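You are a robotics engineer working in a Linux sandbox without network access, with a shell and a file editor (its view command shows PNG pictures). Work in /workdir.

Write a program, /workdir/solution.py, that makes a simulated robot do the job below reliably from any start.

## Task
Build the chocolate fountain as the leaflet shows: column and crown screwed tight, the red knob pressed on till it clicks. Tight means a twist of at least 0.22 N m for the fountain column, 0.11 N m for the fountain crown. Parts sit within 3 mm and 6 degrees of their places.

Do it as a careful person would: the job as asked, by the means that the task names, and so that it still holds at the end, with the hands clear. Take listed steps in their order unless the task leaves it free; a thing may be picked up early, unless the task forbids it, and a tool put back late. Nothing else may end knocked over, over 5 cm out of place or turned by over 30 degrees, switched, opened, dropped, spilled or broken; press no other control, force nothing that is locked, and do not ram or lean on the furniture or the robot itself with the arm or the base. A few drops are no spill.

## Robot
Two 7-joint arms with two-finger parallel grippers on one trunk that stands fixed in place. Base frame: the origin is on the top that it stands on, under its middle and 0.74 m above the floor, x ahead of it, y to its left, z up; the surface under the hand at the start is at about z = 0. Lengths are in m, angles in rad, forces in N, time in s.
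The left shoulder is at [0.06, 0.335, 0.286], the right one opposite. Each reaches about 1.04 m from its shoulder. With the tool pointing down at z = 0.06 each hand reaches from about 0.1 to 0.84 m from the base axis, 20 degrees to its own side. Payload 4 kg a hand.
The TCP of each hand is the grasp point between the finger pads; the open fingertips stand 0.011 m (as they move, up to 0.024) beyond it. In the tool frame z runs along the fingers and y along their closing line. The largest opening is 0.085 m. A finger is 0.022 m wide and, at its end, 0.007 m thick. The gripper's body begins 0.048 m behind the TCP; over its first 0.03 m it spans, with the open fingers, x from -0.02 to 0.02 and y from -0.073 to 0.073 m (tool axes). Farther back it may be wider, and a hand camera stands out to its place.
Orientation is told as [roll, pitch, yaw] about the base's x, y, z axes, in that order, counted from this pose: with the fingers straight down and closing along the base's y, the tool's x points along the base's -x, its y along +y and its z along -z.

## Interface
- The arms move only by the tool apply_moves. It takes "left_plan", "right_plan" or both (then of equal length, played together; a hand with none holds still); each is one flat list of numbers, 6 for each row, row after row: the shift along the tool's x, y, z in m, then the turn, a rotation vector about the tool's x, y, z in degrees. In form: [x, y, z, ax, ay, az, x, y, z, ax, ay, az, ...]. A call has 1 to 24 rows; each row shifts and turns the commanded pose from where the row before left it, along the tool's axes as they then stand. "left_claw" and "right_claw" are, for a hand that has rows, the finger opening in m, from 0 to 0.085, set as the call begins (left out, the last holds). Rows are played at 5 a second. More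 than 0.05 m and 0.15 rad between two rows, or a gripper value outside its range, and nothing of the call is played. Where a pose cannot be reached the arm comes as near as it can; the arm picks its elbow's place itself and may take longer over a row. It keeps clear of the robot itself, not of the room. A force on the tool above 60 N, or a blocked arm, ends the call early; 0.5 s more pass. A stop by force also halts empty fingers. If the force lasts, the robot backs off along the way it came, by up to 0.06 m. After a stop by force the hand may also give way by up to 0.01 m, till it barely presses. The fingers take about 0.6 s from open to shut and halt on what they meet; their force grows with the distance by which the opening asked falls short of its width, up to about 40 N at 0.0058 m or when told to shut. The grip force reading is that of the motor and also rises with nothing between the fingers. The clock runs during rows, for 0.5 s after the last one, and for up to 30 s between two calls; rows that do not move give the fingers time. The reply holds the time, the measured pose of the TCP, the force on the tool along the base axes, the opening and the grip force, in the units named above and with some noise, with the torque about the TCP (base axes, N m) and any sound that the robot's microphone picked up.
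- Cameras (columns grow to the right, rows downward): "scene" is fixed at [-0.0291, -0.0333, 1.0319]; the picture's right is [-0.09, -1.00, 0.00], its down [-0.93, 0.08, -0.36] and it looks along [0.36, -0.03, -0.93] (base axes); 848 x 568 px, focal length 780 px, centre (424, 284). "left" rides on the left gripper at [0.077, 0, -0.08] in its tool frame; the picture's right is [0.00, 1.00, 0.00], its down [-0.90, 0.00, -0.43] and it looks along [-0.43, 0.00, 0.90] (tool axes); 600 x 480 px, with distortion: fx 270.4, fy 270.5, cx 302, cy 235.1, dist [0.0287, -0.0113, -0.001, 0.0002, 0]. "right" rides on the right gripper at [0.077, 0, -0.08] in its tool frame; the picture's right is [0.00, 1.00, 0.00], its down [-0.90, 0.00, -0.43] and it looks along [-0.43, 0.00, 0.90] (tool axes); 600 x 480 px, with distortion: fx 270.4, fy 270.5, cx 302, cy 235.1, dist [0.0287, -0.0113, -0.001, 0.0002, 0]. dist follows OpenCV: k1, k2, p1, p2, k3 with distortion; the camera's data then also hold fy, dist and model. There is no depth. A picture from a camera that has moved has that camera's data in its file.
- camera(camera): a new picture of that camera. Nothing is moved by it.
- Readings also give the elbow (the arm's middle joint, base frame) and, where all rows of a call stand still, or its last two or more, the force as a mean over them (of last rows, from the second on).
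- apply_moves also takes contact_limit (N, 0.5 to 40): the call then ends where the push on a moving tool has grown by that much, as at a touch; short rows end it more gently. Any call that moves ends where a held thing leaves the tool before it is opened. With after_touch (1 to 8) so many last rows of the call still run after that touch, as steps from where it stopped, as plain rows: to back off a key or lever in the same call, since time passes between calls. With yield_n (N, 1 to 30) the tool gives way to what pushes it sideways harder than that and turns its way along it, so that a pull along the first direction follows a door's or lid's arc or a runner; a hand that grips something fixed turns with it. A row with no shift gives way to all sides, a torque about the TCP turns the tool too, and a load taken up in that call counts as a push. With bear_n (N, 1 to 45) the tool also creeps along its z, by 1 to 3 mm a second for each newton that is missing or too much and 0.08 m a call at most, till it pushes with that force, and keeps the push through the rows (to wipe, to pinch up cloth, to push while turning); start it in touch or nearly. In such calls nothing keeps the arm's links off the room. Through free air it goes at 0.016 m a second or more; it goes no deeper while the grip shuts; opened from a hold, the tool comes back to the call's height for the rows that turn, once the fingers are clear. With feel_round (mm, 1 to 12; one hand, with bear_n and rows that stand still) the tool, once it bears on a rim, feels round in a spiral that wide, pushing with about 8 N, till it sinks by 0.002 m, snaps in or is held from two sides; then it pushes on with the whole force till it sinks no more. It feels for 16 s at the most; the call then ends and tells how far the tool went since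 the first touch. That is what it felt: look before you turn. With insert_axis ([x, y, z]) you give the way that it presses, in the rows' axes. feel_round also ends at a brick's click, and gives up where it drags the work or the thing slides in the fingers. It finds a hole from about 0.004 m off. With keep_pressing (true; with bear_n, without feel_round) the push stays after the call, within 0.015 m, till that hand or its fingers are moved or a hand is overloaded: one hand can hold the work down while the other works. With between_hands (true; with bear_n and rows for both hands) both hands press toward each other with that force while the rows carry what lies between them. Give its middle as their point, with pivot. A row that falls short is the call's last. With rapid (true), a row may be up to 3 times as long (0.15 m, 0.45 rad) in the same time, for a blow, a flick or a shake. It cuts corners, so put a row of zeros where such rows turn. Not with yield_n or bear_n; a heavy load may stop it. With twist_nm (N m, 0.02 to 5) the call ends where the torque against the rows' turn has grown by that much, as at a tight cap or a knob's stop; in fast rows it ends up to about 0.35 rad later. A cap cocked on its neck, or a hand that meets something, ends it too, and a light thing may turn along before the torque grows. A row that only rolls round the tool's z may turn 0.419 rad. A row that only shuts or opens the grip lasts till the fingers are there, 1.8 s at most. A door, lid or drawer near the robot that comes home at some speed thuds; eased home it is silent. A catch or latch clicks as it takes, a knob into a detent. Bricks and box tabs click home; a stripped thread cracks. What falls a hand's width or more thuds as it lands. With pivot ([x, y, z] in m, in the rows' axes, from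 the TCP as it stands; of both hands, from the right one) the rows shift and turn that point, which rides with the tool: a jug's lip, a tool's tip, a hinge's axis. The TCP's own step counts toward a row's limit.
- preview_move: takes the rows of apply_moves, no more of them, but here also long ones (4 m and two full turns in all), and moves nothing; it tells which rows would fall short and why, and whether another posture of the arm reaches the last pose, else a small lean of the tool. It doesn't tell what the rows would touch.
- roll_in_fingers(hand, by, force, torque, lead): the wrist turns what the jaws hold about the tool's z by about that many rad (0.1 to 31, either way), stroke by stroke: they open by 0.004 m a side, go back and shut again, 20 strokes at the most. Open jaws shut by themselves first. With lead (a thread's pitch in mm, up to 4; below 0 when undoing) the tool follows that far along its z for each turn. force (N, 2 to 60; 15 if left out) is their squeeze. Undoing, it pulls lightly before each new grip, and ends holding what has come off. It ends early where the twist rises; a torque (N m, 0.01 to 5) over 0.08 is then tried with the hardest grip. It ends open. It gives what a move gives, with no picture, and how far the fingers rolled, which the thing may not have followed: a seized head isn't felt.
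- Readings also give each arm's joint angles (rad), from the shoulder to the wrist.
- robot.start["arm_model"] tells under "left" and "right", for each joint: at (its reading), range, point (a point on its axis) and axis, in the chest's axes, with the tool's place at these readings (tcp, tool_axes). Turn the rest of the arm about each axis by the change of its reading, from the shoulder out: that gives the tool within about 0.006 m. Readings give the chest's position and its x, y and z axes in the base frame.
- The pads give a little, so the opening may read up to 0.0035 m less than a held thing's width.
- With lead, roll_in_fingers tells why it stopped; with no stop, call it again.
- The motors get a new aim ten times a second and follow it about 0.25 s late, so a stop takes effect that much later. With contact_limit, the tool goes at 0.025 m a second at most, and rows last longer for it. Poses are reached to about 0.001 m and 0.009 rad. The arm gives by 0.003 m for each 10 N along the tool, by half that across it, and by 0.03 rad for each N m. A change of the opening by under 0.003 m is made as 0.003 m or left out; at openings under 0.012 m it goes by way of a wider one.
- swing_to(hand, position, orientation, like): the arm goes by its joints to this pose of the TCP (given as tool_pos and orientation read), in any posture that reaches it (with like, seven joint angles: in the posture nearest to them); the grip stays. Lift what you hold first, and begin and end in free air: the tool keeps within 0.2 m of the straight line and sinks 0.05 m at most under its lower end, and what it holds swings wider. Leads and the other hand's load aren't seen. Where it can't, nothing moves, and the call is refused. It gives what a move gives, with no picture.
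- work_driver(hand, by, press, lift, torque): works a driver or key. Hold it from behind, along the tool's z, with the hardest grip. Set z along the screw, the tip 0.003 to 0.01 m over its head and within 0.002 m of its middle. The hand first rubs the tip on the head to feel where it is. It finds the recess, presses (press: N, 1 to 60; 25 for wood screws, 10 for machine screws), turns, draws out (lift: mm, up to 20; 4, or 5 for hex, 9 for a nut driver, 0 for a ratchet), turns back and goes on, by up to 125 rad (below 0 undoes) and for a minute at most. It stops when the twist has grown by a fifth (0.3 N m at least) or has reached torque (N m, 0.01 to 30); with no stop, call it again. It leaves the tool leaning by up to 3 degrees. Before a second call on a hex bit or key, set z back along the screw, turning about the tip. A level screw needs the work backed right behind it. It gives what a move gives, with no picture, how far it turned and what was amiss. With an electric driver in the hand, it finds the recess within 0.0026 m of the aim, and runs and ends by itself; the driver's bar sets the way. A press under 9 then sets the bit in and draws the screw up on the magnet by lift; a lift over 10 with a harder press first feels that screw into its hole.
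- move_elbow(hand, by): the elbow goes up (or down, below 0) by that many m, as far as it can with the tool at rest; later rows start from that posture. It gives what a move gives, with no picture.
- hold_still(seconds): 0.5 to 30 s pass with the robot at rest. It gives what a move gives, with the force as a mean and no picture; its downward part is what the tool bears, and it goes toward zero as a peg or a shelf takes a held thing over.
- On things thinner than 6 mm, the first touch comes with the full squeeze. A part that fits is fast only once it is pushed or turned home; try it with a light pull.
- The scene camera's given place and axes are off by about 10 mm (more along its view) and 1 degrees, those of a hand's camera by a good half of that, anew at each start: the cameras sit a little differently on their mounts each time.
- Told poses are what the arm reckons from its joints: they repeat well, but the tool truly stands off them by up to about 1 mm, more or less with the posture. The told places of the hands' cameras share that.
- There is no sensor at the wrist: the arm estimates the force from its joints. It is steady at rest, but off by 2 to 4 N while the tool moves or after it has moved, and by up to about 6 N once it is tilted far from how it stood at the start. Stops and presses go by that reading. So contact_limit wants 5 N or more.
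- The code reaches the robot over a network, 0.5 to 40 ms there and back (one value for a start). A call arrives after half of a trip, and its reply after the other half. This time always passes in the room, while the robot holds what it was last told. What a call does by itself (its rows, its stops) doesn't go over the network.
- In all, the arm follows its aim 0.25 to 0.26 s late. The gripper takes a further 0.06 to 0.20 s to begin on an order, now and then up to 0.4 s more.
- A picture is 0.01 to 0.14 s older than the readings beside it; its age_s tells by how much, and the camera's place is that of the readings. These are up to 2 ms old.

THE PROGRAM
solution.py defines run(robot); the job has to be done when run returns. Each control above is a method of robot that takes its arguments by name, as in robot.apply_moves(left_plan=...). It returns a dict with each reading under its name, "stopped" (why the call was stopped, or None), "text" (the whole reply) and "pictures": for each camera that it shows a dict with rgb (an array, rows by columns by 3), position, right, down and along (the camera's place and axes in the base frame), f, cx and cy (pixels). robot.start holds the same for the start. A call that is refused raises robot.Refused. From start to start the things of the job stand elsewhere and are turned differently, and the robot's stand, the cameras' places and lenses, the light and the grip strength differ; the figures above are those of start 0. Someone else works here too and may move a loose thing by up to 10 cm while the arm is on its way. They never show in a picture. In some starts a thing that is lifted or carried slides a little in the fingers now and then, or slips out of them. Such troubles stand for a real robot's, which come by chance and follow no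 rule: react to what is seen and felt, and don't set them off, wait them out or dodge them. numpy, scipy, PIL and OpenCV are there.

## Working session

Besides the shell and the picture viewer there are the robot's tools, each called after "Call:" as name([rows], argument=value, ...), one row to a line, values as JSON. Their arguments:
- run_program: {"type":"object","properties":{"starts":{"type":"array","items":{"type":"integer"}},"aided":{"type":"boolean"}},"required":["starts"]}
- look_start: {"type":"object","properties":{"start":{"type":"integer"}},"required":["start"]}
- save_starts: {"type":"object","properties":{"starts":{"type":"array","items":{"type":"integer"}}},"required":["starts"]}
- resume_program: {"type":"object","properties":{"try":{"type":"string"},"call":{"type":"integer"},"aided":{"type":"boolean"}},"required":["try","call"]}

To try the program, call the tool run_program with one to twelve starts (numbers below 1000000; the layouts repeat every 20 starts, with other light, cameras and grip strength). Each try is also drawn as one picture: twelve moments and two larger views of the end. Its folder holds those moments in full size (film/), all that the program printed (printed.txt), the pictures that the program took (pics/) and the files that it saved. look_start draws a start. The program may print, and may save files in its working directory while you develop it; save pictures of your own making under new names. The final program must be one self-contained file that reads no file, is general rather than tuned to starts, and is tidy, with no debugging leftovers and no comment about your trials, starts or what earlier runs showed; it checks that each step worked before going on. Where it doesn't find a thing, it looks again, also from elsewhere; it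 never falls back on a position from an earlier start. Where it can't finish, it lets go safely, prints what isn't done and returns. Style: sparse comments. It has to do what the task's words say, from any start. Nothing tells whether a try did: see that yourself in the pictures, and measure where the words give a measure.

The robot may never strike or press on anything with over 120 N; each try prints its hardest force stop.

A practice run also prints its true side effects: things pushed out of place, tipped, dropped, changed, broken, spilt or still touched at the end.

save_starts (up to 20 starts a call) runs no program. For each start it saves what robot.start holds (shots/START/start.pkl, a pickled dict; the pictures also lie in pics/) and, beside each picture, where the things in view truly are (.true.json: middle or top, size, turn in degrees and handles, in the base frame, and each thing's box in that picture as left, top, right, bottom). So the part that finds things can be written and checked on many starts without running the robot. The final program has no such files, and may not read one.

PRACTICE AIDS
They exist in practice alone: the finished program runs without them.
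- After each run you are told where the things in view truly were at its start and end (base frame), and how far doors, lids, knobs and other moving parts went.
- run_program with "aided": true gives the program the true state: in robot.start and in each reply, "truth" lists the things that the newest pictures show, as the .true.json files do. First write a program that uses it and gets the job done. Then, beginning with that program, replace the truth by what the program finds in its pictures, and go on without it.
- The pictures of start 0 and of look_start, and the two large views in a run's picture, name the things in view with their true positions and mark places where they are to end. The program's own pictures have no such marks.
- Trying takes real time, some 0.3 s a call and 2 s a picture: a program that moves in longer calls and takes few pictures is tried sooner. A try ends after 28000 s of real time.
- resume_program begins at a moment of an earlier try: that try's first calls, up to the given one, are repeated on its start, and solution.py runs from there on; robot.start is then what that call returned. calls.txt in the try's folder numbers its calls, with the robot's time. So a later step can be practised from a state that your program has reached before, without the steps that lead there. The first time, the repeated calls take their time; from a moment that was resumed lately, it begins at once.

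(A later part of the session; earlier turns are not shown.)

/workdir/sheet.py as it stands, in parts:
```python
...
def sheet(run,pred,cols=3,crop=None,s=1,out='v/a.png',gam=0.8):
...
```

```bash
cd /workdir && ls && cat mk.sh && cat lib1.py kin.py lib2.py lib3.py
```

```text
ba0.py
cal0.pkl
cal1.pkl
cal2.pkl
dbg.py
fing.py
geo.py
kin.py
lib0.py
lib1.py
lib2.py
lib3.py
mk.sh
ortho.py
pics
rect.py
runs
sheet.py
shots
solution.py
start0
t1.py
t2.py
t3.py
t4.py
t5.py
t6.py
t7.py
v
vis.py
cd /workdir; (cat lib1.py vis.py; grep -v "^from vis" geo.py; cat kin.py lib2.py lib3.py; cat) > solution.py
import numpy as np, cv2, pickle
from scipy.spatial.transform import Rotation as Rot
np.set_printoptions(precision=4, suppress=True, linewidth=200)
DOWN = np.diag([-1.0, 1.0, -1.0])
CAM = np.array([0.077, 0, -0.08])
def orient(yaw=0.0, pitch=0.0, roll=0.0):
    return Rot.from_euler('xyz', [roll, pitch, yaw], degrees=True).as_matrix() @ DOWN
class Bot:
    def __init__(s, robot):
        s.r = robot; s.last = robot.start; s.log = []; s.truth = {}
        s.note(robot.start)
    def note(s, r):
        for t in r.get('truth', []): s.truth[t['name']] = t
    def pose(s, h):
        return np.array(s.last[h + '_tool_pos'], float), Rot.from_euler('xyz', s.last[h + '_orientation']).as_matrix() @ DOWN
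    def call(s, name, **k):
        s.last = getattr(s.r, name)(**k)
        extra = [l for l in s.last['text'].split('\n') if not l.startswith(('time:', 'left_', 'right_', 'chest', 'left joints', 'right joints'))]
        if extra: print('   >>', name, extra)
        return s.last
    def rows(s, h, p1, R1, step=0.045, astep=0.14):
        p0, R0 = s.pose(h)
        rv = Rot.from_matrix(R0.T @ R1).as_rotvec()
        n = max(1, int(np.ceil(max(np.linalg.norm(p1 - p0) / step, np.linalg.norm(rv) / astep))))
        out = []
        for i in range(n):
            Ri = R0 @ Rot.from_rotvec(rv * i / n).as_matrix()
            out.append(list(Ri.T @ (p1 - p0) / n) + list(np.degrees(rv / n)))
        return out
    def play(s, h, rows, claw=None, **k):
        a = {h + '_plan': [float(x) for r in rows for x in r]}
        if claw is not None: a[h + '_claw'] = claw
        return s.call('apply_moves', **a, **k)
    def go(s, h, p, R=None, claw=None, step=0.045, astep=0.14, **k):
        if R is None: R = s.pose(h)[1]
        rows = s.rows(h, np.array(p, float), R, step, astep)
        for i in range(0, len(rows), 24):
            s.play(h, rows[i:i + 24], claw, **k)
            if s.last['stopped']: break
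        return s.last
    def fine(s, h, p, R=None, **k):
        s.go(h, p, R, **k); s.go(h, p, R)
    def grip(s, h, w, n=4):
        s.play(h, [[0] * 6] * n, w)
    def snap(s, c, tag=''):
        r = s.r.camera(camera=c); s.note(r)
        s.log.append((c, tag, r['pictures'][c], {k: v for k, v in s.last.items() if k not in ('pictures', 'text', 'arm_model')}, r.get('truth')))
        return r['pictures'][c]
    def where(s, name):
        return np.array(s.truth[name]['centre'])
    def look(s, h, target, dist, yaw, pitch, roll=0, d=(-0.55, 0, 0.835)):
        R = orient(yaw, pitch, roll)
        s.go(h, np.array(target) - R @ (np.array(d) * dist + CAM), R)
    def show(s, h, tag=''):
        l = s.last
        print(tag, h[0], 't', l['time'], l[h + '_tool_pos'], l[h + '_orientation'], 'F', l[h + '_wrist_force'], 'T', l[h + '_ft_torque'], 'w', l[h + '_grip_width'], l[h + '_grasp_force'], 'E', l[h + '_elbow'], 'q7', l[h + '_joint angles'][6])
    def save(s):
        pickle.dump(s.log, open('log.pkl', 'wb'))
class Kinematics:
    def __init__(self, start, side):
        m = start['arm_model'][side]
        self.side = 1 if side == 'left' else -1
        chest, axes = np.array(start['chest position']), np.array(start['chest axes']).T
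        self.at, self.range = np.array(m['at']), np.array(m['range'])
        self.points = np.array(m['point']) @ axes.T + chest
        self.axes = np.array(m['axis']) @ axes.T
        self.axes /= np.linalg.norm(self.axes, axis=1)[:, None]
        self.tcp = axes @ m['tcp'] + chest
        self.rot = Rot.from_matrix(axes @ np.array(m['tool_axes']).T).as_matrix()

    def forward(self, q):
        R, t, points, axes = np.eye(3), np.zeros(3), [], []
        for p, a, turn in zip(self.points, self.axes, Rot.from_rotvec(self.axes * (q - self.at)[:, None]).as_matrix()):
            points.append(R @ p + t)
            axes.append(R @ a)
            R, t = R @ turn, t + R @ (p - turn @ p)
        return R @ self.tcp + t, R @ self.rot, np.array(points), np.array(axes)

    def error(self, q, p, R):
        here, turn, points, axes = self.forward(q)
        jac = np.vstack([np.cross(axes, here - points).T, axes.T])
        return np.r_[p - here, Rot.from_matrix(R @ turn.T).as_rotvec()], jac, points

    def posture(self, p, R, q7=None):
        """Joint angles for a pose with the elbow high and a little inward."""
        s = self.side
        wrist = p - 0.31 * R[:, 2] - self.points[1]
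        bearing = np.arctan2(wrist[1], wrist[0])
        spin = np.arctan2(-R[1, 0], -R[0, 0])
        q7 = wrap(np.pi + s * (bearing - spin)) if q7 is None else q7
        seed = np.array([-s * bearing, 0.4, 0, 1.7, 0, 1.1, np.clip(q7, -2.9, 2.9)])
        def cost(q):
            e, _, points = self.error(q, p, R)
            return np.r_[e[:3] * 100, e[3:] * 30, 5 * max(0, s * points[3, 1] - 0.27), 0.1 * q[4], 0.02 * q[2]]
        fit = least_squares(cost, seed, bounds=(self.range[:, 0] + 0.06, self.range[:, 1] - 0.06), max_nfev=60)
        return fit.x, np.linalg.norm(fit.fun[:6]) / 100

def wrap(a):
    return (a + np.pi) % (2 * np.pi) - np.pi
from scipy.optimize import least_squares
def posture_any(K,p,R,q0):
    best=None
    s=K.side
    def cost(q):
        e,_,pts=K.error(q,p,R)
        return np.r_[e[:3]*100,e[3:]*30,5*max(0,pts[3,1]-0.28),1*max(0,0.62-pts[3,2]),0.02*(q-q0)]
    seeds=[np.array(q0)]+[np.array([0.5,0.5,0,1.8,a,b,c]) for a,b in ((0,1),(0,-1),(1.5,1),(-1.5,1)) for c in (-2,0,2)]
    for sd in seeds:
        f=least_squares(cost,np.clip(sd,K.range[:,0]+.07,K.range[:,1]-.07),bounds=(K.range[:,0]+.06,K.range[:,1]-.06),max_nfev=40)
        if best is None or f.cost<best.cost: best=f
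        if best.cost<0.003: break
    return best.x,np.linalg.norm(best.fun[:6])/100
class Bot2(Bot):
    def __init__(s,robot,start0=None):
        super().__init__(robot)
        st=robot.start
        s.K={h:Kinematics(st,h) for h in ('left','right')}
    def swing(s,h,p,R,anyp=False):
        p=np.array(p,float)
        q,e=posture_any(s.K[h],p,R,np.array(s.last[h+'_joint angles'])) if anyp else s.K[h].posture(p,R)
        if e>0.003: print('no posture',h,p,e); return False
        try: s.call('swing_to',hand=h,position=list(map(float,p)),orientation=list(map(float,Rot.from_matrix(R@DOWN).as_euler('xyz'))),like=list(map(float,q)))
        except s.r.Refused as ex: print('refused',ex); return False
        print('   swing dq',(np.array(s.last[h+'_joint angles'])-q).round(2))
        return True
    def eye(s,target,dist,yaw,elev):
        """pose whose camera sees target at elevation elev (deg above it), 8 deg above the picture's middle"""
        R=orient(yaw,-(90-17.5-elev))
        d=R@np.array([-np.sin(np.radians(17.5)),0,np.cos(np.radians(17.5))])
        return np.array(target)-d*dist-R@CAM,R
    def shot(s,h,tag=''):
        s.call('hold_still',seconds=0.5); s.show(h,tag); return s.snap(h,tag)
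CAL={'left':np.r_[8.1e-3,-9.55e-3,-12.45e-3,np.radians([-0.32,0.02,-0.05])],'right':np.r_[3.05e-3,5.25e-3,-6.03e-3,np.radians([0.25,-0.12,-0.61])]}
L,Rr='left','right'
def rotz(a): return Rot.from_euler('z',a,degrees=True).as_matrix()
def rim_grasp(az,s):
    u=np.array([np.cos(np.radians(az)),np.sin(np.radians(az)),0]); t=np.radians(21.3)
    z=-(np.cos(t)*UP+np.sin(t)*u); y=s*(np.cos(t)*u-np.sin(t)*UP)
    return u*0.0893+UP*0.034+z*(0.018-0.0243),np.column_stack([np.cross(y,z),y,z])
def view(b,h,tag):
    return View(b.shot(h,tag),CAL[h],b.last[h+'_grip_width'])
def zrows(b,h,d,n):
    R=b.pose(h)[1]; return [list(R.T@np.array(d)/n)+[0,0,0]]*n
def tru(b,n):
    b.snap('scene','truth'); return b.truth[n]
def carry(b,h,p,R=None,**k):
    if R is None: R=b.pose(h)[1]
    p0,R0=b.pose(h); rv=Rot.from_matrix(R0.T@R).as_rotvec()
    n=int(np.ceil(max(np.linalg.norm(np.array(p)-p0)/0.12,np.linalg.norm(rv)/0.7,0.01)))
    for i in range(1,n+1):
        b.go(h,p0+(np.array(p)-p0)*i/n,R0@Rot.from_rotvec(rv*i/n).as_matrix(),step=0.03,**k)
        if b.last['left_elbow'][1]>0.335: b.swing(L,*b.pose(L))
def run(robot):
    if 'arm_model' not in robot.start: print('no arm model at resume')
    b = Bot2(robot)
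    try: main(b)
    finally: b.save()
```

```bash
cd /workdir && cat vis.py geo.py dbg.py sheet.py && cat runs/006_start0/printed.txt | head -120
```

```text
import numpy as np, cv2
from scipy.ndimage import map_coordinates
from scipy.optimize import least_squares
from scipy.spatial.transform import Rotation as Rot

UP = np.array([0.0, 0.0, 1.0])
CAMERA_AT = np.array([0.077, 0.0, -0.08])
CAMERA_AXES = Rot.from_euler('zy', [90, -25.5], degrees=True).as_matrix()


def unit(v):
    return v / np.linalg.norm(v, axis=-1, keepdims=True)


def tilted(axis):
    turn = np.cross(UP, axis)
    return Rot.from_rotvec(turn / max(np.linalg.norm(turn), 1e-12) * np.arccos(np.clip(axis[2], -1, 1))).as_matrix()


def finger_reach(opening):
    return 0.05715 * np.sqrt(1 - (opening / 0.1143 - 0.099) ** 2) - 0.0327


class Shape:
    CELL = 0.0005

    def __init__(self, section, rings, sides=()):
        self.section = np.array(section) / 1000
        self.rings = np.array(rings).reshape(-1, 2) / 1000
        self.sides = np.array(sides).reshape(-1, 2, 2) / 1000
        self.radius, self.height = self.section.max(0)
        solid = np.zeros((int(self.height / self.CELL) + 4, int(self.radius / self.CELL) + 4), np.uint8)
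        cv2.fillPoly(solid, [np.rint(self.section / self.CELL + [0, 1]).astype(np.int32)], 1)
        self.solid = cv2.erode(solid, np.ones((3, 3), np.uint8)) > 0

    def hides(self, pose, points, eye):
        R = tilted(pose[1])
        points, eye = (points - pose[0]) @ R, (eye - pose[0]) @ R
        way = unit(eye - points)
        nearest = ((UP * self.height / 2 - points) * way).sum(1)
        span = np.hypot(self.radius, self.height / 2)
        steps = np.maximum(nearest[:, None] + np.arange(-span, span, 0.0012), 0.001)
        along = points[:, None] + way[:, None] * steps[..., None]
        r = np.rint(np.hypot(along[..., 0], along[..., 1]) / self.CELL).astype(int).clip(0, self.solid.shape[1] - 1)
        z = np.rint(along[..., 2] / self.CELL + 1).astype(int).clip(0, self.solid.shape[0] - 1)
        return self.solid[z, r].any(1)

    def outline(self, pose, eye, spacing):
        R = tilted(pose[1])
        eye = (eye - pose[0]) @ R
        points, tangents, labels = [], [], []
        for k, (r, z) in enumerate(self.rings):
            a = np.linspace(0, 2 * np.pi, int(np.clip(2 * np.pi * r / spacing, 24, 120)), endpoint=False)
            points.append(np.c_[r * np.cos(a), r * np.sin(a), np.full(len(a), z)])
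            tangents.append(np.c_[-np.sin(a), np.cos(a), 0 * a])
            labels.append(np.full(len(a), k))
        for k, ((r0, z0), (r1, z1)) in enumerate(self.sides):
            cos = (r0 + (r1 - r0) / (z1 - z0) * (eye[2] - z0)) / np.hypot(eye[0], eye[1])
            if abs(cos) > 0.9:
                continue
            for a in np.arctan2(eye[1], eye[0]) + np.array([1, -1]) * np.arccos(cos):
                ends = np.array([[r * np.cos(a), r * np.sin(a), z] for r, z in ((r0, z0), (r1, z1))])
                n = max(3, int(np.linalg.norm(np.cross(ends[1] - ends[0], unit(eye - ends[0]))) / spacing))
                points.append(ends[0] + np.linspace(0.1, 0.9, n)[:, None] * (ends[1] - ends[0]))
                tangents.append(np.tile(unit(ends[1] - ends[0]), (n, 1)))
                labels.append(np.full(n, len(self.rings) + k))
        return np.vstack(points), np.vstack(tangents), np.concatenate(labels)


class View:
    def __init__(self, picture, mount=np.zeros(6), opening=None):
        self.rgb = picture['rgb']
        self.image = cv2.GaussianBlur(self.rgb.astype(np.float32), (0, 0), 0.7)
        self.focus = np.array([picture['f'], picture.get('fy', picture['f'])])
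        self.middle = np.array([picture['cx'], picture['cy']])
        self.dist = np.array(picture.get('dist', np.zeros(5)), float)
        self.told = np.array(picture['position'], float), Rot.from_matrix(
            np.column_stack([picture['right'], picture['down'], picture['along']])).as_matrix()
        self.tool_axes = self.told[1] @ CAMERA_AXES.T
        self.tool = self.told[0] - self.tool_axes @ CAMERA_AT
        self.opening = opening
        self.remount(mount)

    def placed(self, mount):
        return self.told[0] + self.told[1] @ mount[:3], self.told[1] @ Rot.from_rotvec(mount[3:]).as_matrix()

    def remount(self, mount):
        self.eye, self.axes = self.placed(mount)
        self.free = np.zeros(self.rgb.shape[:2], np.uint8)
        self.free[4:-4, 4:-4] = 1
        if self.opening is None:
            return
        w, tip = self.opening / 2, finger_reach(self.opening)
        blocks = [[(0.022, -0.04, -0.046), (0.022, 0.04, -0.046), (0.04, -0.04, -0.075), (0.04, 0.04, -0.075)]]
        for s in (1, -1):
            blocks.append([(0.012, s * y, z) for y, z in ((w - 0.001, tip + 0.001), (w + 0.009, tip + 0.001), (w + 0.018, tip - 0.04), (w - 0.001, tip - 0.04))])
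            blocks.append([(0.021, s * y, z) for y, z in ((w + 0.003, tip - 0.034), (w + 0.025, tip - 0.032), (0.08, -0.06), (0.006, -0.07))])
        for block in blocks:
            corners = np.vstack([block, np.array(block) * [-1, 1, 1]]) @ self.tool_axes.T + self.tool
            cv2.fillConvexPoly(self.free, cv2.convexHull(np.rint(self.project(corners, lens=False)).astype(np.int32)), 0)

    def project(self, points, mount=None, lens=True):
        eye, axes = (self.eye, self.axes) if mount is None else self.placed(mount)
        q = (points - eye) @ axes
        depth = np.maximum(q[..., 2], 1e-3)
        x, y = (q[..., 0] / depth).clip(-9, 9), (q[..., 1] / depth).clip(-9, 9)
        k1, k2, p1, p2, k3 = self.dist * lens
        r = np.minimum(x * x + y * y, 2.5)
        d = 1 + r * (k1 + r * (k2 + r * k3))
        return np.stack([x * d + 2 * p1 * x * y + p2 * (r + 2 * x * x), y * d + p1 * (r + 2 * y * y) + 2 * p2 * x * y], -1) * self.focus + self.middle

    def shows(self, pixels):
        at = np.rint(pixels).astype(int)
        return self.free[at[..., 1].clip(0, self.free.shape[0] - 1), at[..., 0].clip(0, self.free.shape[1] - 1)] > 0

    def sample(self, pixels):
        flat = pixels.reshape(len(pixels), -1, 2).astype(np.float32)
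        return cv2.remap(self.image, flat, None, cv2.INTER_CUBIC, borderMode=cv2.BORDER_REPLICATE).reshape(*pixels.shape[:-1], 3)

    def trace(self, points, tangents):
        pixels = self.project(points)
        along = unit(self.project(points + 1e-4 * tangents) - pixels + 1e-9)
        return pixels, np.c_[-along[:, 1], along[:, 0]]

    def edges(self, pixels, normals, reach):
        steps = np.arange(-reach - 1, reach + 1.01, 0.5)
        across = np.array([-1.0, 0.0, 1.0])[:, None] * (normals[:, None, ::-1] * [1, -1])
        colours = self.sample(pixels[:, None, None] + across[:, None] + (steps[:, None] * normals[:, None])[:, :, None]).mean(2)
        slope = np.linalg.norm(colours[:, 2:] - colours[:, :-2], axis=2) / np.sqrt(3)
        before, at, after = slope[:, :-2], slope[:, 1:-1], slope[:, 2:]
        merit = np.where((at >= before) & (at > after), np.sqrt(at) / (1 + (steps[2:-2] / reach) ** 2), 0)
        n, i = np.arange(len(pixels)), merit.argmax(1)
        a, b, c = before[n, i], at[n, i], after[n, i]
        shift = steps[2:-2][i] + 0.5 * np.clip((a - c) / (2 * (a - 2 * b + c) - 1e-9), -0.5, 0.5)
        return pixels + normals * shift[:, None], np.where(merit[n, i] > 0, b, 0)

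    def marks(self, shape, pose, reach, others=()):
        points, tangents, labels = shape.outline(pose, self.eye, 2.5 * np.linalg.norm(self.eye - pose[0] - pose[1] * shape.height / 2) / self.focus[0])
        R = tilted(pose[1])
        world = pose[0] + points @ R.T
        pixels, normals = self.trace(world, tangents @ R.T)
        seen = self.shows(pixels)
        for other, at in [(shape, pose), *others]:
            seen[seen] = ~other.hides(at, world[seen], self.eye)
        if not seen.any():
            return None
        found, strength = self.edges(pixels[seen], normals[seen], reach)
        return dict(points=points[seen], found=found, normals=normals[seen], weight=strength / (strength + 4) * (strength > 1.2), labels=labels[seen])
from vis import *
def tier(R,ro,ri):
    return Shape([(R,0),((R+ro)/2+4,15),(ro,20),(ro,32),(ri,32),(ri,20),(R-3,0)],[(ro,32),(ri,32),(R-0.2,0),(ro,20),(ri,20)],[((ro,20),(ro,32))])
SH={
'base':Shape([(0,0),(72,0),(72,4),(59.5,55),(12.5,55),(12.5,70),(11,73),(3,73),(3,83),(0,83)],[(59.5,55),(11,73),(72,0)],[((71,4),(59.5,55))]),
'basin':Shape([(13,0),(62,0),(82,12),(92,34),(86.7,34),(77,14),(60,3),(13,3)],[(92,34),(86.7,34),(13.2,3)]),
'column':Shape([(13,0),(24.5,0),(24.5,39),(22,39),(22,74.5),(19.5,74.5),(19.5,110),(17,110),(17,150),(13,150)],[(17,150),(13,150),(19.5,110),(22,74.5),(24.5,39),(24.5,0)],[((24.5,0),(24.5,39)),((22,39),(22,74)),((19.5,75),(19.5,110)),((17,110),(17,144))]),
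'auger':Shape([(0,0),(11.3,0),(11.3,13),(9,13),(9,130),(6,130),(6,176),(4.5,180),(0,180)],[(4.5,180)],[((6,135),(6,176))]),
'crown':Shape([(18,0),(22,0),(22,12),(27.5,20),(27.5,29),(25.5,29),(25.5,21),(19,12),(13,12),(13,10),(18,10)],[(27.5,29),(25.5,29),(22,0),(13,12)],[((28,20),(28,29)),((22,0),(22,12))]),
'knob':Shape([(0,0),(10.8,0),(10.8,19),(7.5,23),(0,23)],[(10.8,19),(7.3,23),(10.5,0)],[((10.8,0),(10.8,19))]),
'large':tier(67,26.5,22.4),'middle':tier(54,24,19.9),'small':tier(41,21.5,17.4)}

def shifted(pose, x):
    """The pose moved by x[:3] and tipped by x[3:]."""
    return pose[0] + x[:3], unit(tilted(pose[1]) @ np.r_[x[3:5], 1.0])

def misfit(view, marks, pose, mount=None):
    world = pose[0] + marks['points'] @ tilted(pose[1]).T
    return ((view.project(world, mount) - marks['found']) * marks['normals']).sum(1)

def refine(view, shape, pose, slack, reaches=(4, 2.5, 1.5), others=()):
    x = np.zeros(5); slack=np.array(slack)
    for reach in reaches:
        marks = view.marks(shape, shifted(pose, x * slack), reach, others)
        if marks is None:
            return pose, 0.0
        x = least_squares(lambda x: np.r_[misfit(view, marks, shifted(pose, x * slack)) * marks['weight'], x], x, loss='soft_l1', f_scale=0.3).x
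    pose = shifted(pose, x * slack)
    return pose, float(np.mean(marks['weight'] * (np.abs(misfit(view, marks, pose)) < 0.8)))
import numpy as np, cv2
from vis import tilted
def overlay(v,shape,pose,size=420,draw=True,text=None,others=()):
    c=pose[0]+pose[1]*shape.height/2
    R=tilted(pose[1]); a=np.linspace(0,6.28,24)
    pts=np.vstack([np.c_[r*np.cos(a),r*np.sin(a),a*0+z] for r,z in shape.section])@R.T+pose[0]
    u=v.project(pts); lo,hi=u.min(0),u.max(0); m=(lo+hi)/2; half=min(max(hi-lo)/2*1.15+4,300); s=size/(2*half)
    M=np.array([[s,0,size/2-s*m[0]],[0,s,size/2-s*m[1]]])
    im=cv2.warpAffine((255*(v.rgb[...,::-1]/255.)**0.75).astype('u1'),M,(size,size),flags=cv2.INTER_CUBIC)
    if draw:
        k=v.marks(shape,pose,2,others)
        if k is not None:
            for p in v.project(k['points']@R.T+pose[0]): cv2.circle(im,tuple(np.rint(M@[*p,1]).astype(int)),1,(0,255,0),-1)
    if text: cv2.putText(im,text,(4,14),0,0.45,(0,255,255),1)
    return im
def grid(ims,cols,out='v/a.png'):
    ims=list(ims)
    while len(ims)%cols: ims.append(np.zeros_like(ims[0]))
    cv2.imwrite(out,np.vstack([np.hstack(ims[i:i+cols]) for i in range(0,len(ims),cols)]))
import pickle,cv2,numpy as np,sys
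def sheet(run,pred,cols=3,crop=None,s=1,out='v/a.png',gam=0.8):
    L=pickle.load(open(f'runs/{run}/log.pkl','rb')); ims=[]
    for i,(c,t,P,r,_) in enumerate(L):
        if not pred(i,c,t): continue
        im=(255*(P['rgb'][...,::-1]/255.)**gam).astype('u1')
        if im.shape[1]!=600: im=cv2.resize(im,(600,480))
        if crop: im=im[crop[0]:crop[1],crop[2]:crop[3]]
        im=cv2.resize(im,None,fx=s,fy=s,interpolation=cv2.INTER_CUBIC); cv2.putText(im,f'{i} {c[0]} {t}',(5,18),0,0.6,(0,255,255),1); ims.append(im)
    while len(ims)%cols: ims.append(np.zeros_like(ims[0]))
    cv2.imwrite(out,np.vstack([np.hstack(ims[i:i+cols]) for i in range(0,len(ims),cols)]))
   swing dq [-0.05 -0.01 -0.07  0.    0.01 -0.   -0.02]
   swing dq [-0.08 -0.02 -0.11 -0.    0.02 -0.   -0.03]
base r t 14.6 [0.413, -0.0986, 0.1993] [0.003, 0.0, -1.569] F [-1.6, -1.0, 0.5] T [0.22, 0.15, -0.06] w 0.0852 0.1 E [0.139, -0.1471, 0.657] q7 1.417
base r t 17.3 [0.4119, -0.127, 0.1147] [0.003, 0.0, -1.569] F [-0.6, -0.1, 0.1] T [0.3, 0.19, 0.13] w 0.0852 0.1 E [0.1768, -0.126, 0.635] q7 1.6
base r t 19.6 [0.4114, -0.0979, 0.2001] [-0.005, 0.0, -1.571] F [-1.4, 0.8, 0.5] T [0.12, 0.06, -0.07] w 0.0852 0.1 E [0.1399, -0.1481, 0.6571] q7 1.412
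base r t 21.8 [0.4125, -0.1278, 0.1147] [0.002, -0.002, -1.573] F [-1.1, 0.0, 0.3] T [0.28, 0.18, 0.15] w 0.0852 0.0 E [0.1779, -0.1269, 0.635] q7 1.592
[ 0.412 -0.098  0.   ]
base r t 25.8 [0.3925, -0.098, 0.14] [0.0, 0.005, -3.141] F [-0.7, -0.3, 0.8] T [0.35, 0.05, -0.21] w 0.0852 0.1 E [0.1159, -0.0501, 0.595] q7 0.192
base r t 28.6 [0.3969, -0.1121, 0.1403] [-0.003, -0.002, -2.358] F [-1.3, 0.1, 0.3] T [0.1, 0.09, -0.11] w 0.0852 0.1 E [0.138, -0.0939, 0.6261] q7 0.874
base r t 32.6 [0.4265, -0.1125, 0.1403] [-0.002, 0.004, -0.786] F [-1.3, -0.7, -0.1] T [0.28, 0.13, -0.05] w 0.0852 0.1 E [0.1891, -0.1599, 0.6491] q7 2.189
base r t 35.4 [0.4321, -0.0982, 0.14] [0.0, -0.003, 0.0] F [-1.6, 0.0, 0.2] T [0.16, -0.05, -0.12] w 0.0852 0.1 E [0.204, -0.1801, 0.652] q7 2.82
   swing dq [-0.02 -0.01 -0.03  0.    0.   -0.02 -0.01]
base side r t 46.6 [0.4304, -0.2092, 0.1358] [0.007, -1.126, 1.74] F [-1.4, 4.1, 0.5] T [-0.47, 0.23, -0.07] w 0.0852 0.0 E [0.3948, -0.3498, 0.54] q7 -0.185
   swing dq [-0. -0. -0.  0. -0. -0.  0.]
pre l t 59.9 [0.4913, 0.2779, 0.0815] [-0.375, -0.002, -0.965] F [0.8, -0.5, -1.5] T [0.05, 0.11, -0.12] w 0.0256 0.1 E [0.3591, 0.2649, 0.575] q7 -1.768
 l t 62.1 [0.4783, 0.2692, 0.0437] [-0.375, -0.002, -0.957] F [0.8, -1.3, -1.0] T [0.15, 0.1, -0.13] w 0.0256 0.1 E [0.37, 0.2601, 0.5621] q7 -1.74
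grip l t 64.0 [0.479, 0.2696, 0.0438] [-0.367, 0.004, -0.958] F [0.2, -1.0, -0.9] T [0.17, 0.02, -0.2] w 0.0048 38.2 E [0.3691, 0.2579, 0.5619] q7 -1.745
lift l t 66.4 [0.4788, 0.2702, 0.0736] [-0.37, -0.003, -0.956] F [0.8, 0.2, -3.8] T [0.08, -0.09, -0.02] w 0.0048 38.1 E [0.3541, 0.2602, 0.578] q7 -1.766
(array([0.4099, 0.2173, 0.0371]), array([0., 0., 1.])) 0.5159504966305326
lift l t 70.0 [0.4797, 0.2692, 0.2539] [-0.373, 0.0, -0.956] F [2.9, -1.4, -3.2] T [0.3, 0.19, -0.22] w 0.0048 37.5 E [0.279, 0.273, 0.6399] q7 -1.936
(array([0.4063, 0.2186, 0.2171]), array([0., 0., 1.])) 0.24085311052505692
in hand [ 0.0008 -0.0691  0.0678] [-0.0019 -0.3666 -0.9304]
   >> apply_moves ['left hand out of reach, approached as far as the arm can: row 4 (row 4: joint 6 at its end (1 is at the shoulder); short by 0.021 m and 0.035 rad)']
hover 0.12 l t 78.7 [0.5011, -0.0984, 0.1576] [-0.374, -0.005, -1.571] F [0.6, -0.6, -2.0] T [0.2, -0.17, -0.03] w 0.0048 37.8 E [0.371, 0.1029, 0.4549] q7 -2.265
hover 0.12 r t 79.8 [0.4306, -0.2091, 0.1357] [0.007, -1.126, 1.74] F [-1.4, 4.1, 0.5] T [-0.47, 0.23, -0.08] w 0.0852 0.0 E [0.3953, -0.3499, 0.5401] q7 -0.185
(array([ 0.4112, -0.0977,  0.1206]), array([0.0005, 0.0127, 0.9999])) 0.28436903681351955
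hover 0.09 l t 82.5 [0.5013, -0.0985, 0.1276] [-0.377, -0.005, -1.562] F [2.1, -0.1, -2.2] T [0.1, 0.06, 0.11] w 0.0048 37.7 E [0.3739, 0.1031, 0.45] q7 -2.253
hover 0.09 r t 83.5 [0.4306, -0.2091, 0.1357] [0.007, -1.126, 1.74] F [-1.3, 4.1, 0.7] T [-0.48, 0.24, -0.05] w 0.0852 0.0 E [0.3953, -0.3499, 0.5401] q7 -0.185
(array([ 0.4172, -0.0986,  0.0938]), array([-0.0191,  0.007 ,  0.9998])) 0.3925421669434063
hover 0.076 l t 86.2 [0.501, -0.0983, 0.114] [-0.373, -0.003, -1.571] F [2.8, -0.7, -0.9] T [0.32, 0.09, -0.08] w 0.0048 37.8 E [0.3739, 0.1009, 0.447] q7 -2.241
hover 0.076 r t 87.2 [0.4306, -0.2091, 0.1357] [0.007, -1.126, 1.74] F [-1.4, 4.0, 0.4] T [-0.45, 0.24, -0.05] w 0.0852 0.0 E [0.3953, -0.3499, 0.5401] q7 -0.185
(array([ 0.4173, -0.0979,  0.0804]), array([-0.0254,  0.0079,  0.9996])) 0.3757860847285891
   >> apply_moves ["stopped in row 4 (left hand): the force on the tool changed by as much as was asked; the commanded pose now lies on the row's line, as far along as the tool got"]
down l t 88.7 [0.5009, -0.0987, 0.1111] [-0.375, -0.003, -1.57] F [2.8, -1.4, -0.3] T [0.22, 0.14, -0.08] w 0.0048 37.6 E [0.375, 0.0999, 0.4449] q7 -2.239
down l t 89.7 [0.5011, -0.0986, 0.1113] [-0.375, -0.003, -1.57] F [2.6, -1.3, -0.8] T [0.22, 0.13, -0.1] w 0.0048 38.1 E [0.3752, 0.101, 0.4449] q7 -2.239
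down r t 90.8 [0.4306, -0.2091, 0.1357] [0.007, -1.126, 1.74] F [-1.5, 4.1, 0.6] T [-0.47, 0.23, -0.09] w 0.0852 0.1 E [0.3953, -0.3499, 0.5401] q7 -0.185
(array([ 0.4169, -0.0982,  0.0779]), array([-0.0173,  0.0108,  0.9998])) 0.3498354302808035
{'name': 'fountain basin', 'centre': [0.413, -0.103, 0.09], 'size': [0.182, 0.182, 0.034], 'yaw': -124.0, 'tilt': 1, 'foot_top_z': [0.071, 0.109]} {'name': 'fountain base', 'centre': [0.412, -0.098, 0.042], 'size': [0.144, 0.144, 0.083], 'yaw': -91.0, 'tilt': 0, 'foot_top_z': [0.0, 0.083]}
```

```bash
cd /workdir && python -c "
from sheet import *
L=pickle.load(open('runs/006_start0/log.pkl','rb'))
for i,(c,t,P,r,_) in enumerate(L): print(i,c,t)
sheet('006_start0',lambda i,c,t:i>=9 and c!='scene',cols=3)
"; tail -40 solution.py
```

```text
0 scene truth
1 right base
2 right base
3 scene truth
4 right base
5 right base
6 scene truth
7 right base
8 right base
9 right base
10 right base
11 right base side
12 left pre
13 left lift
14 left lift
15 left hover 0.12
16 right hover 0.12
17 left hover 0.09
18 right hover 0.09
19 left hover 0.076
20 right hover 0.076
21 left down
22 right down
23 scene truth
def carry(b,h,p,R=None,**k):
    if R is None: R=b.pose(h)[1]
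    p0,R0=b.pose(h); rv=Rot.from_matrix(R0.T@R).as_rotvec()
    n=int(np.ceil(max(np.linalg.norm(np.array(p)-p0)/0.12,np.linalg.norm(rv)/0.7,0.01)))
    for i in range(1,n+1):
        b.go(h,p0+(np.array(p)-p0)*i/n,R0@Rot.from_rotvec(rv*i/n).as_matrix(),step=0.03,**k)
        if b.last['left_elbow'][1]>0.335: b.swing(L,*b.pose(L))
def run(robot):
    if 'arm_model' not in robot.start: print('no arm model at resume')
    b = Bot2(robot)
    try: main(b)
    finally: b.save()
def main(b):
    b.swing(L,[0.40,0.2,0.33],orient(90))
    b.swing(Rr,[0.40,-0.3,0.3],orient(-90))
    # base close-ups
    for k in range(2):
        B=np.array(tru(b,'fountain base')['centre'])*[1,1,0]
        b.go(Rr,B+[0,0,0.2],orient(-90)); b.shot(Rr,'base'); b.go(Rr,B+[0,-0.03,0.115],orient(-90)); b.shot(Rr,'base')
    B=np.array(tru(b,'fountain base')['centre'])*[1,1,0]; print(B)
    for yaw in (-180,-135,-45,0):
        b.go(Rr,B+rotz(yaw)@[0.02,0,0.14],orient(yaw)); b.shot(Rr,'base')
    b.go(Rr,B+[0,-0.1,0.3],orient(-90))
    p,R=b.eye(B+[0,0,0.07],0.22,100,8); b.swing(Rr,p+[0,0,0.12],R,True); b.go(Rr,p,R); b.shot(Rr,'base side')
    C=np.array([0.404,0.2172,0.004]); g,R=rim_grasp(35,1)
    b.swing(L,C+g+[0,0,0.2],R); b.go(L,C+g-0.04*R[:,2],R,claw=0.026); b.go(L,C+g-0.04*R[:,2],R); b.shot(L,'pre')
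    b.go(L,C+g,R,contact_limit=8); b.show(L); b.grip(L,0.0,5); b.show(L,'grip')
    b.go(L,C+g+[0,0,0.03],R,step=0.01); v=view(b,L,'lift')
    pose,s=refine(v,SH['basin'],(C+[0,0,0.03],UP),[.003,.003,.003,.05,.05],(8,4,2.5,1.5)); print(pose,s)
    carry(b,L,C+g+[0,0,0.21]); v=view(b,L,'lift')
    pose,s=refine(v,SH['basin'],(C+[0,0,0.21],UP),[.003,.003,.003,.05,.05],(8,4,2.5,1.5)); print(pose,s)
    loc=v.tool_axes.T@(pose[0]-v.tool); ax=v.tool_axes.T@pose[1]; print('in hand',loc,ax)
    R2=rotz(-35)@tilted(pose[1]).T@v.tool_axes
    carry(b,L,B+[0,0,0.21]-R2@loc,R2); 
    for z in (0.12,0.09,0.076):
        b.fine(L,B+[0,0,z]-R2@loc,R2); v=view(b,L,f'hover {z}'); b.shot(Rr,f'hover {z}')
        pose,s=refine(v,SH['basin'],(v.tool+v.tool_axes@loc,v.tool_axes@ax),[.003,.003,.003,.05,.05]); print(pose,s)
    b.play(L,zrows(b,L,[0,0,-0.026],13),contact_limit=5); b.show(L,'down'); v=view(b,L,'down'); b.shot(Rr,'down')
    pose,s=refine(v,SH['basin'],(v.tool+v.tool_axes@loc,v.tool_axes@ax),[.003,.003,.003,.05,.05]); print(pose,s)
    print(tru(b,'fountain basin'),b.truth['fountain base'])
```

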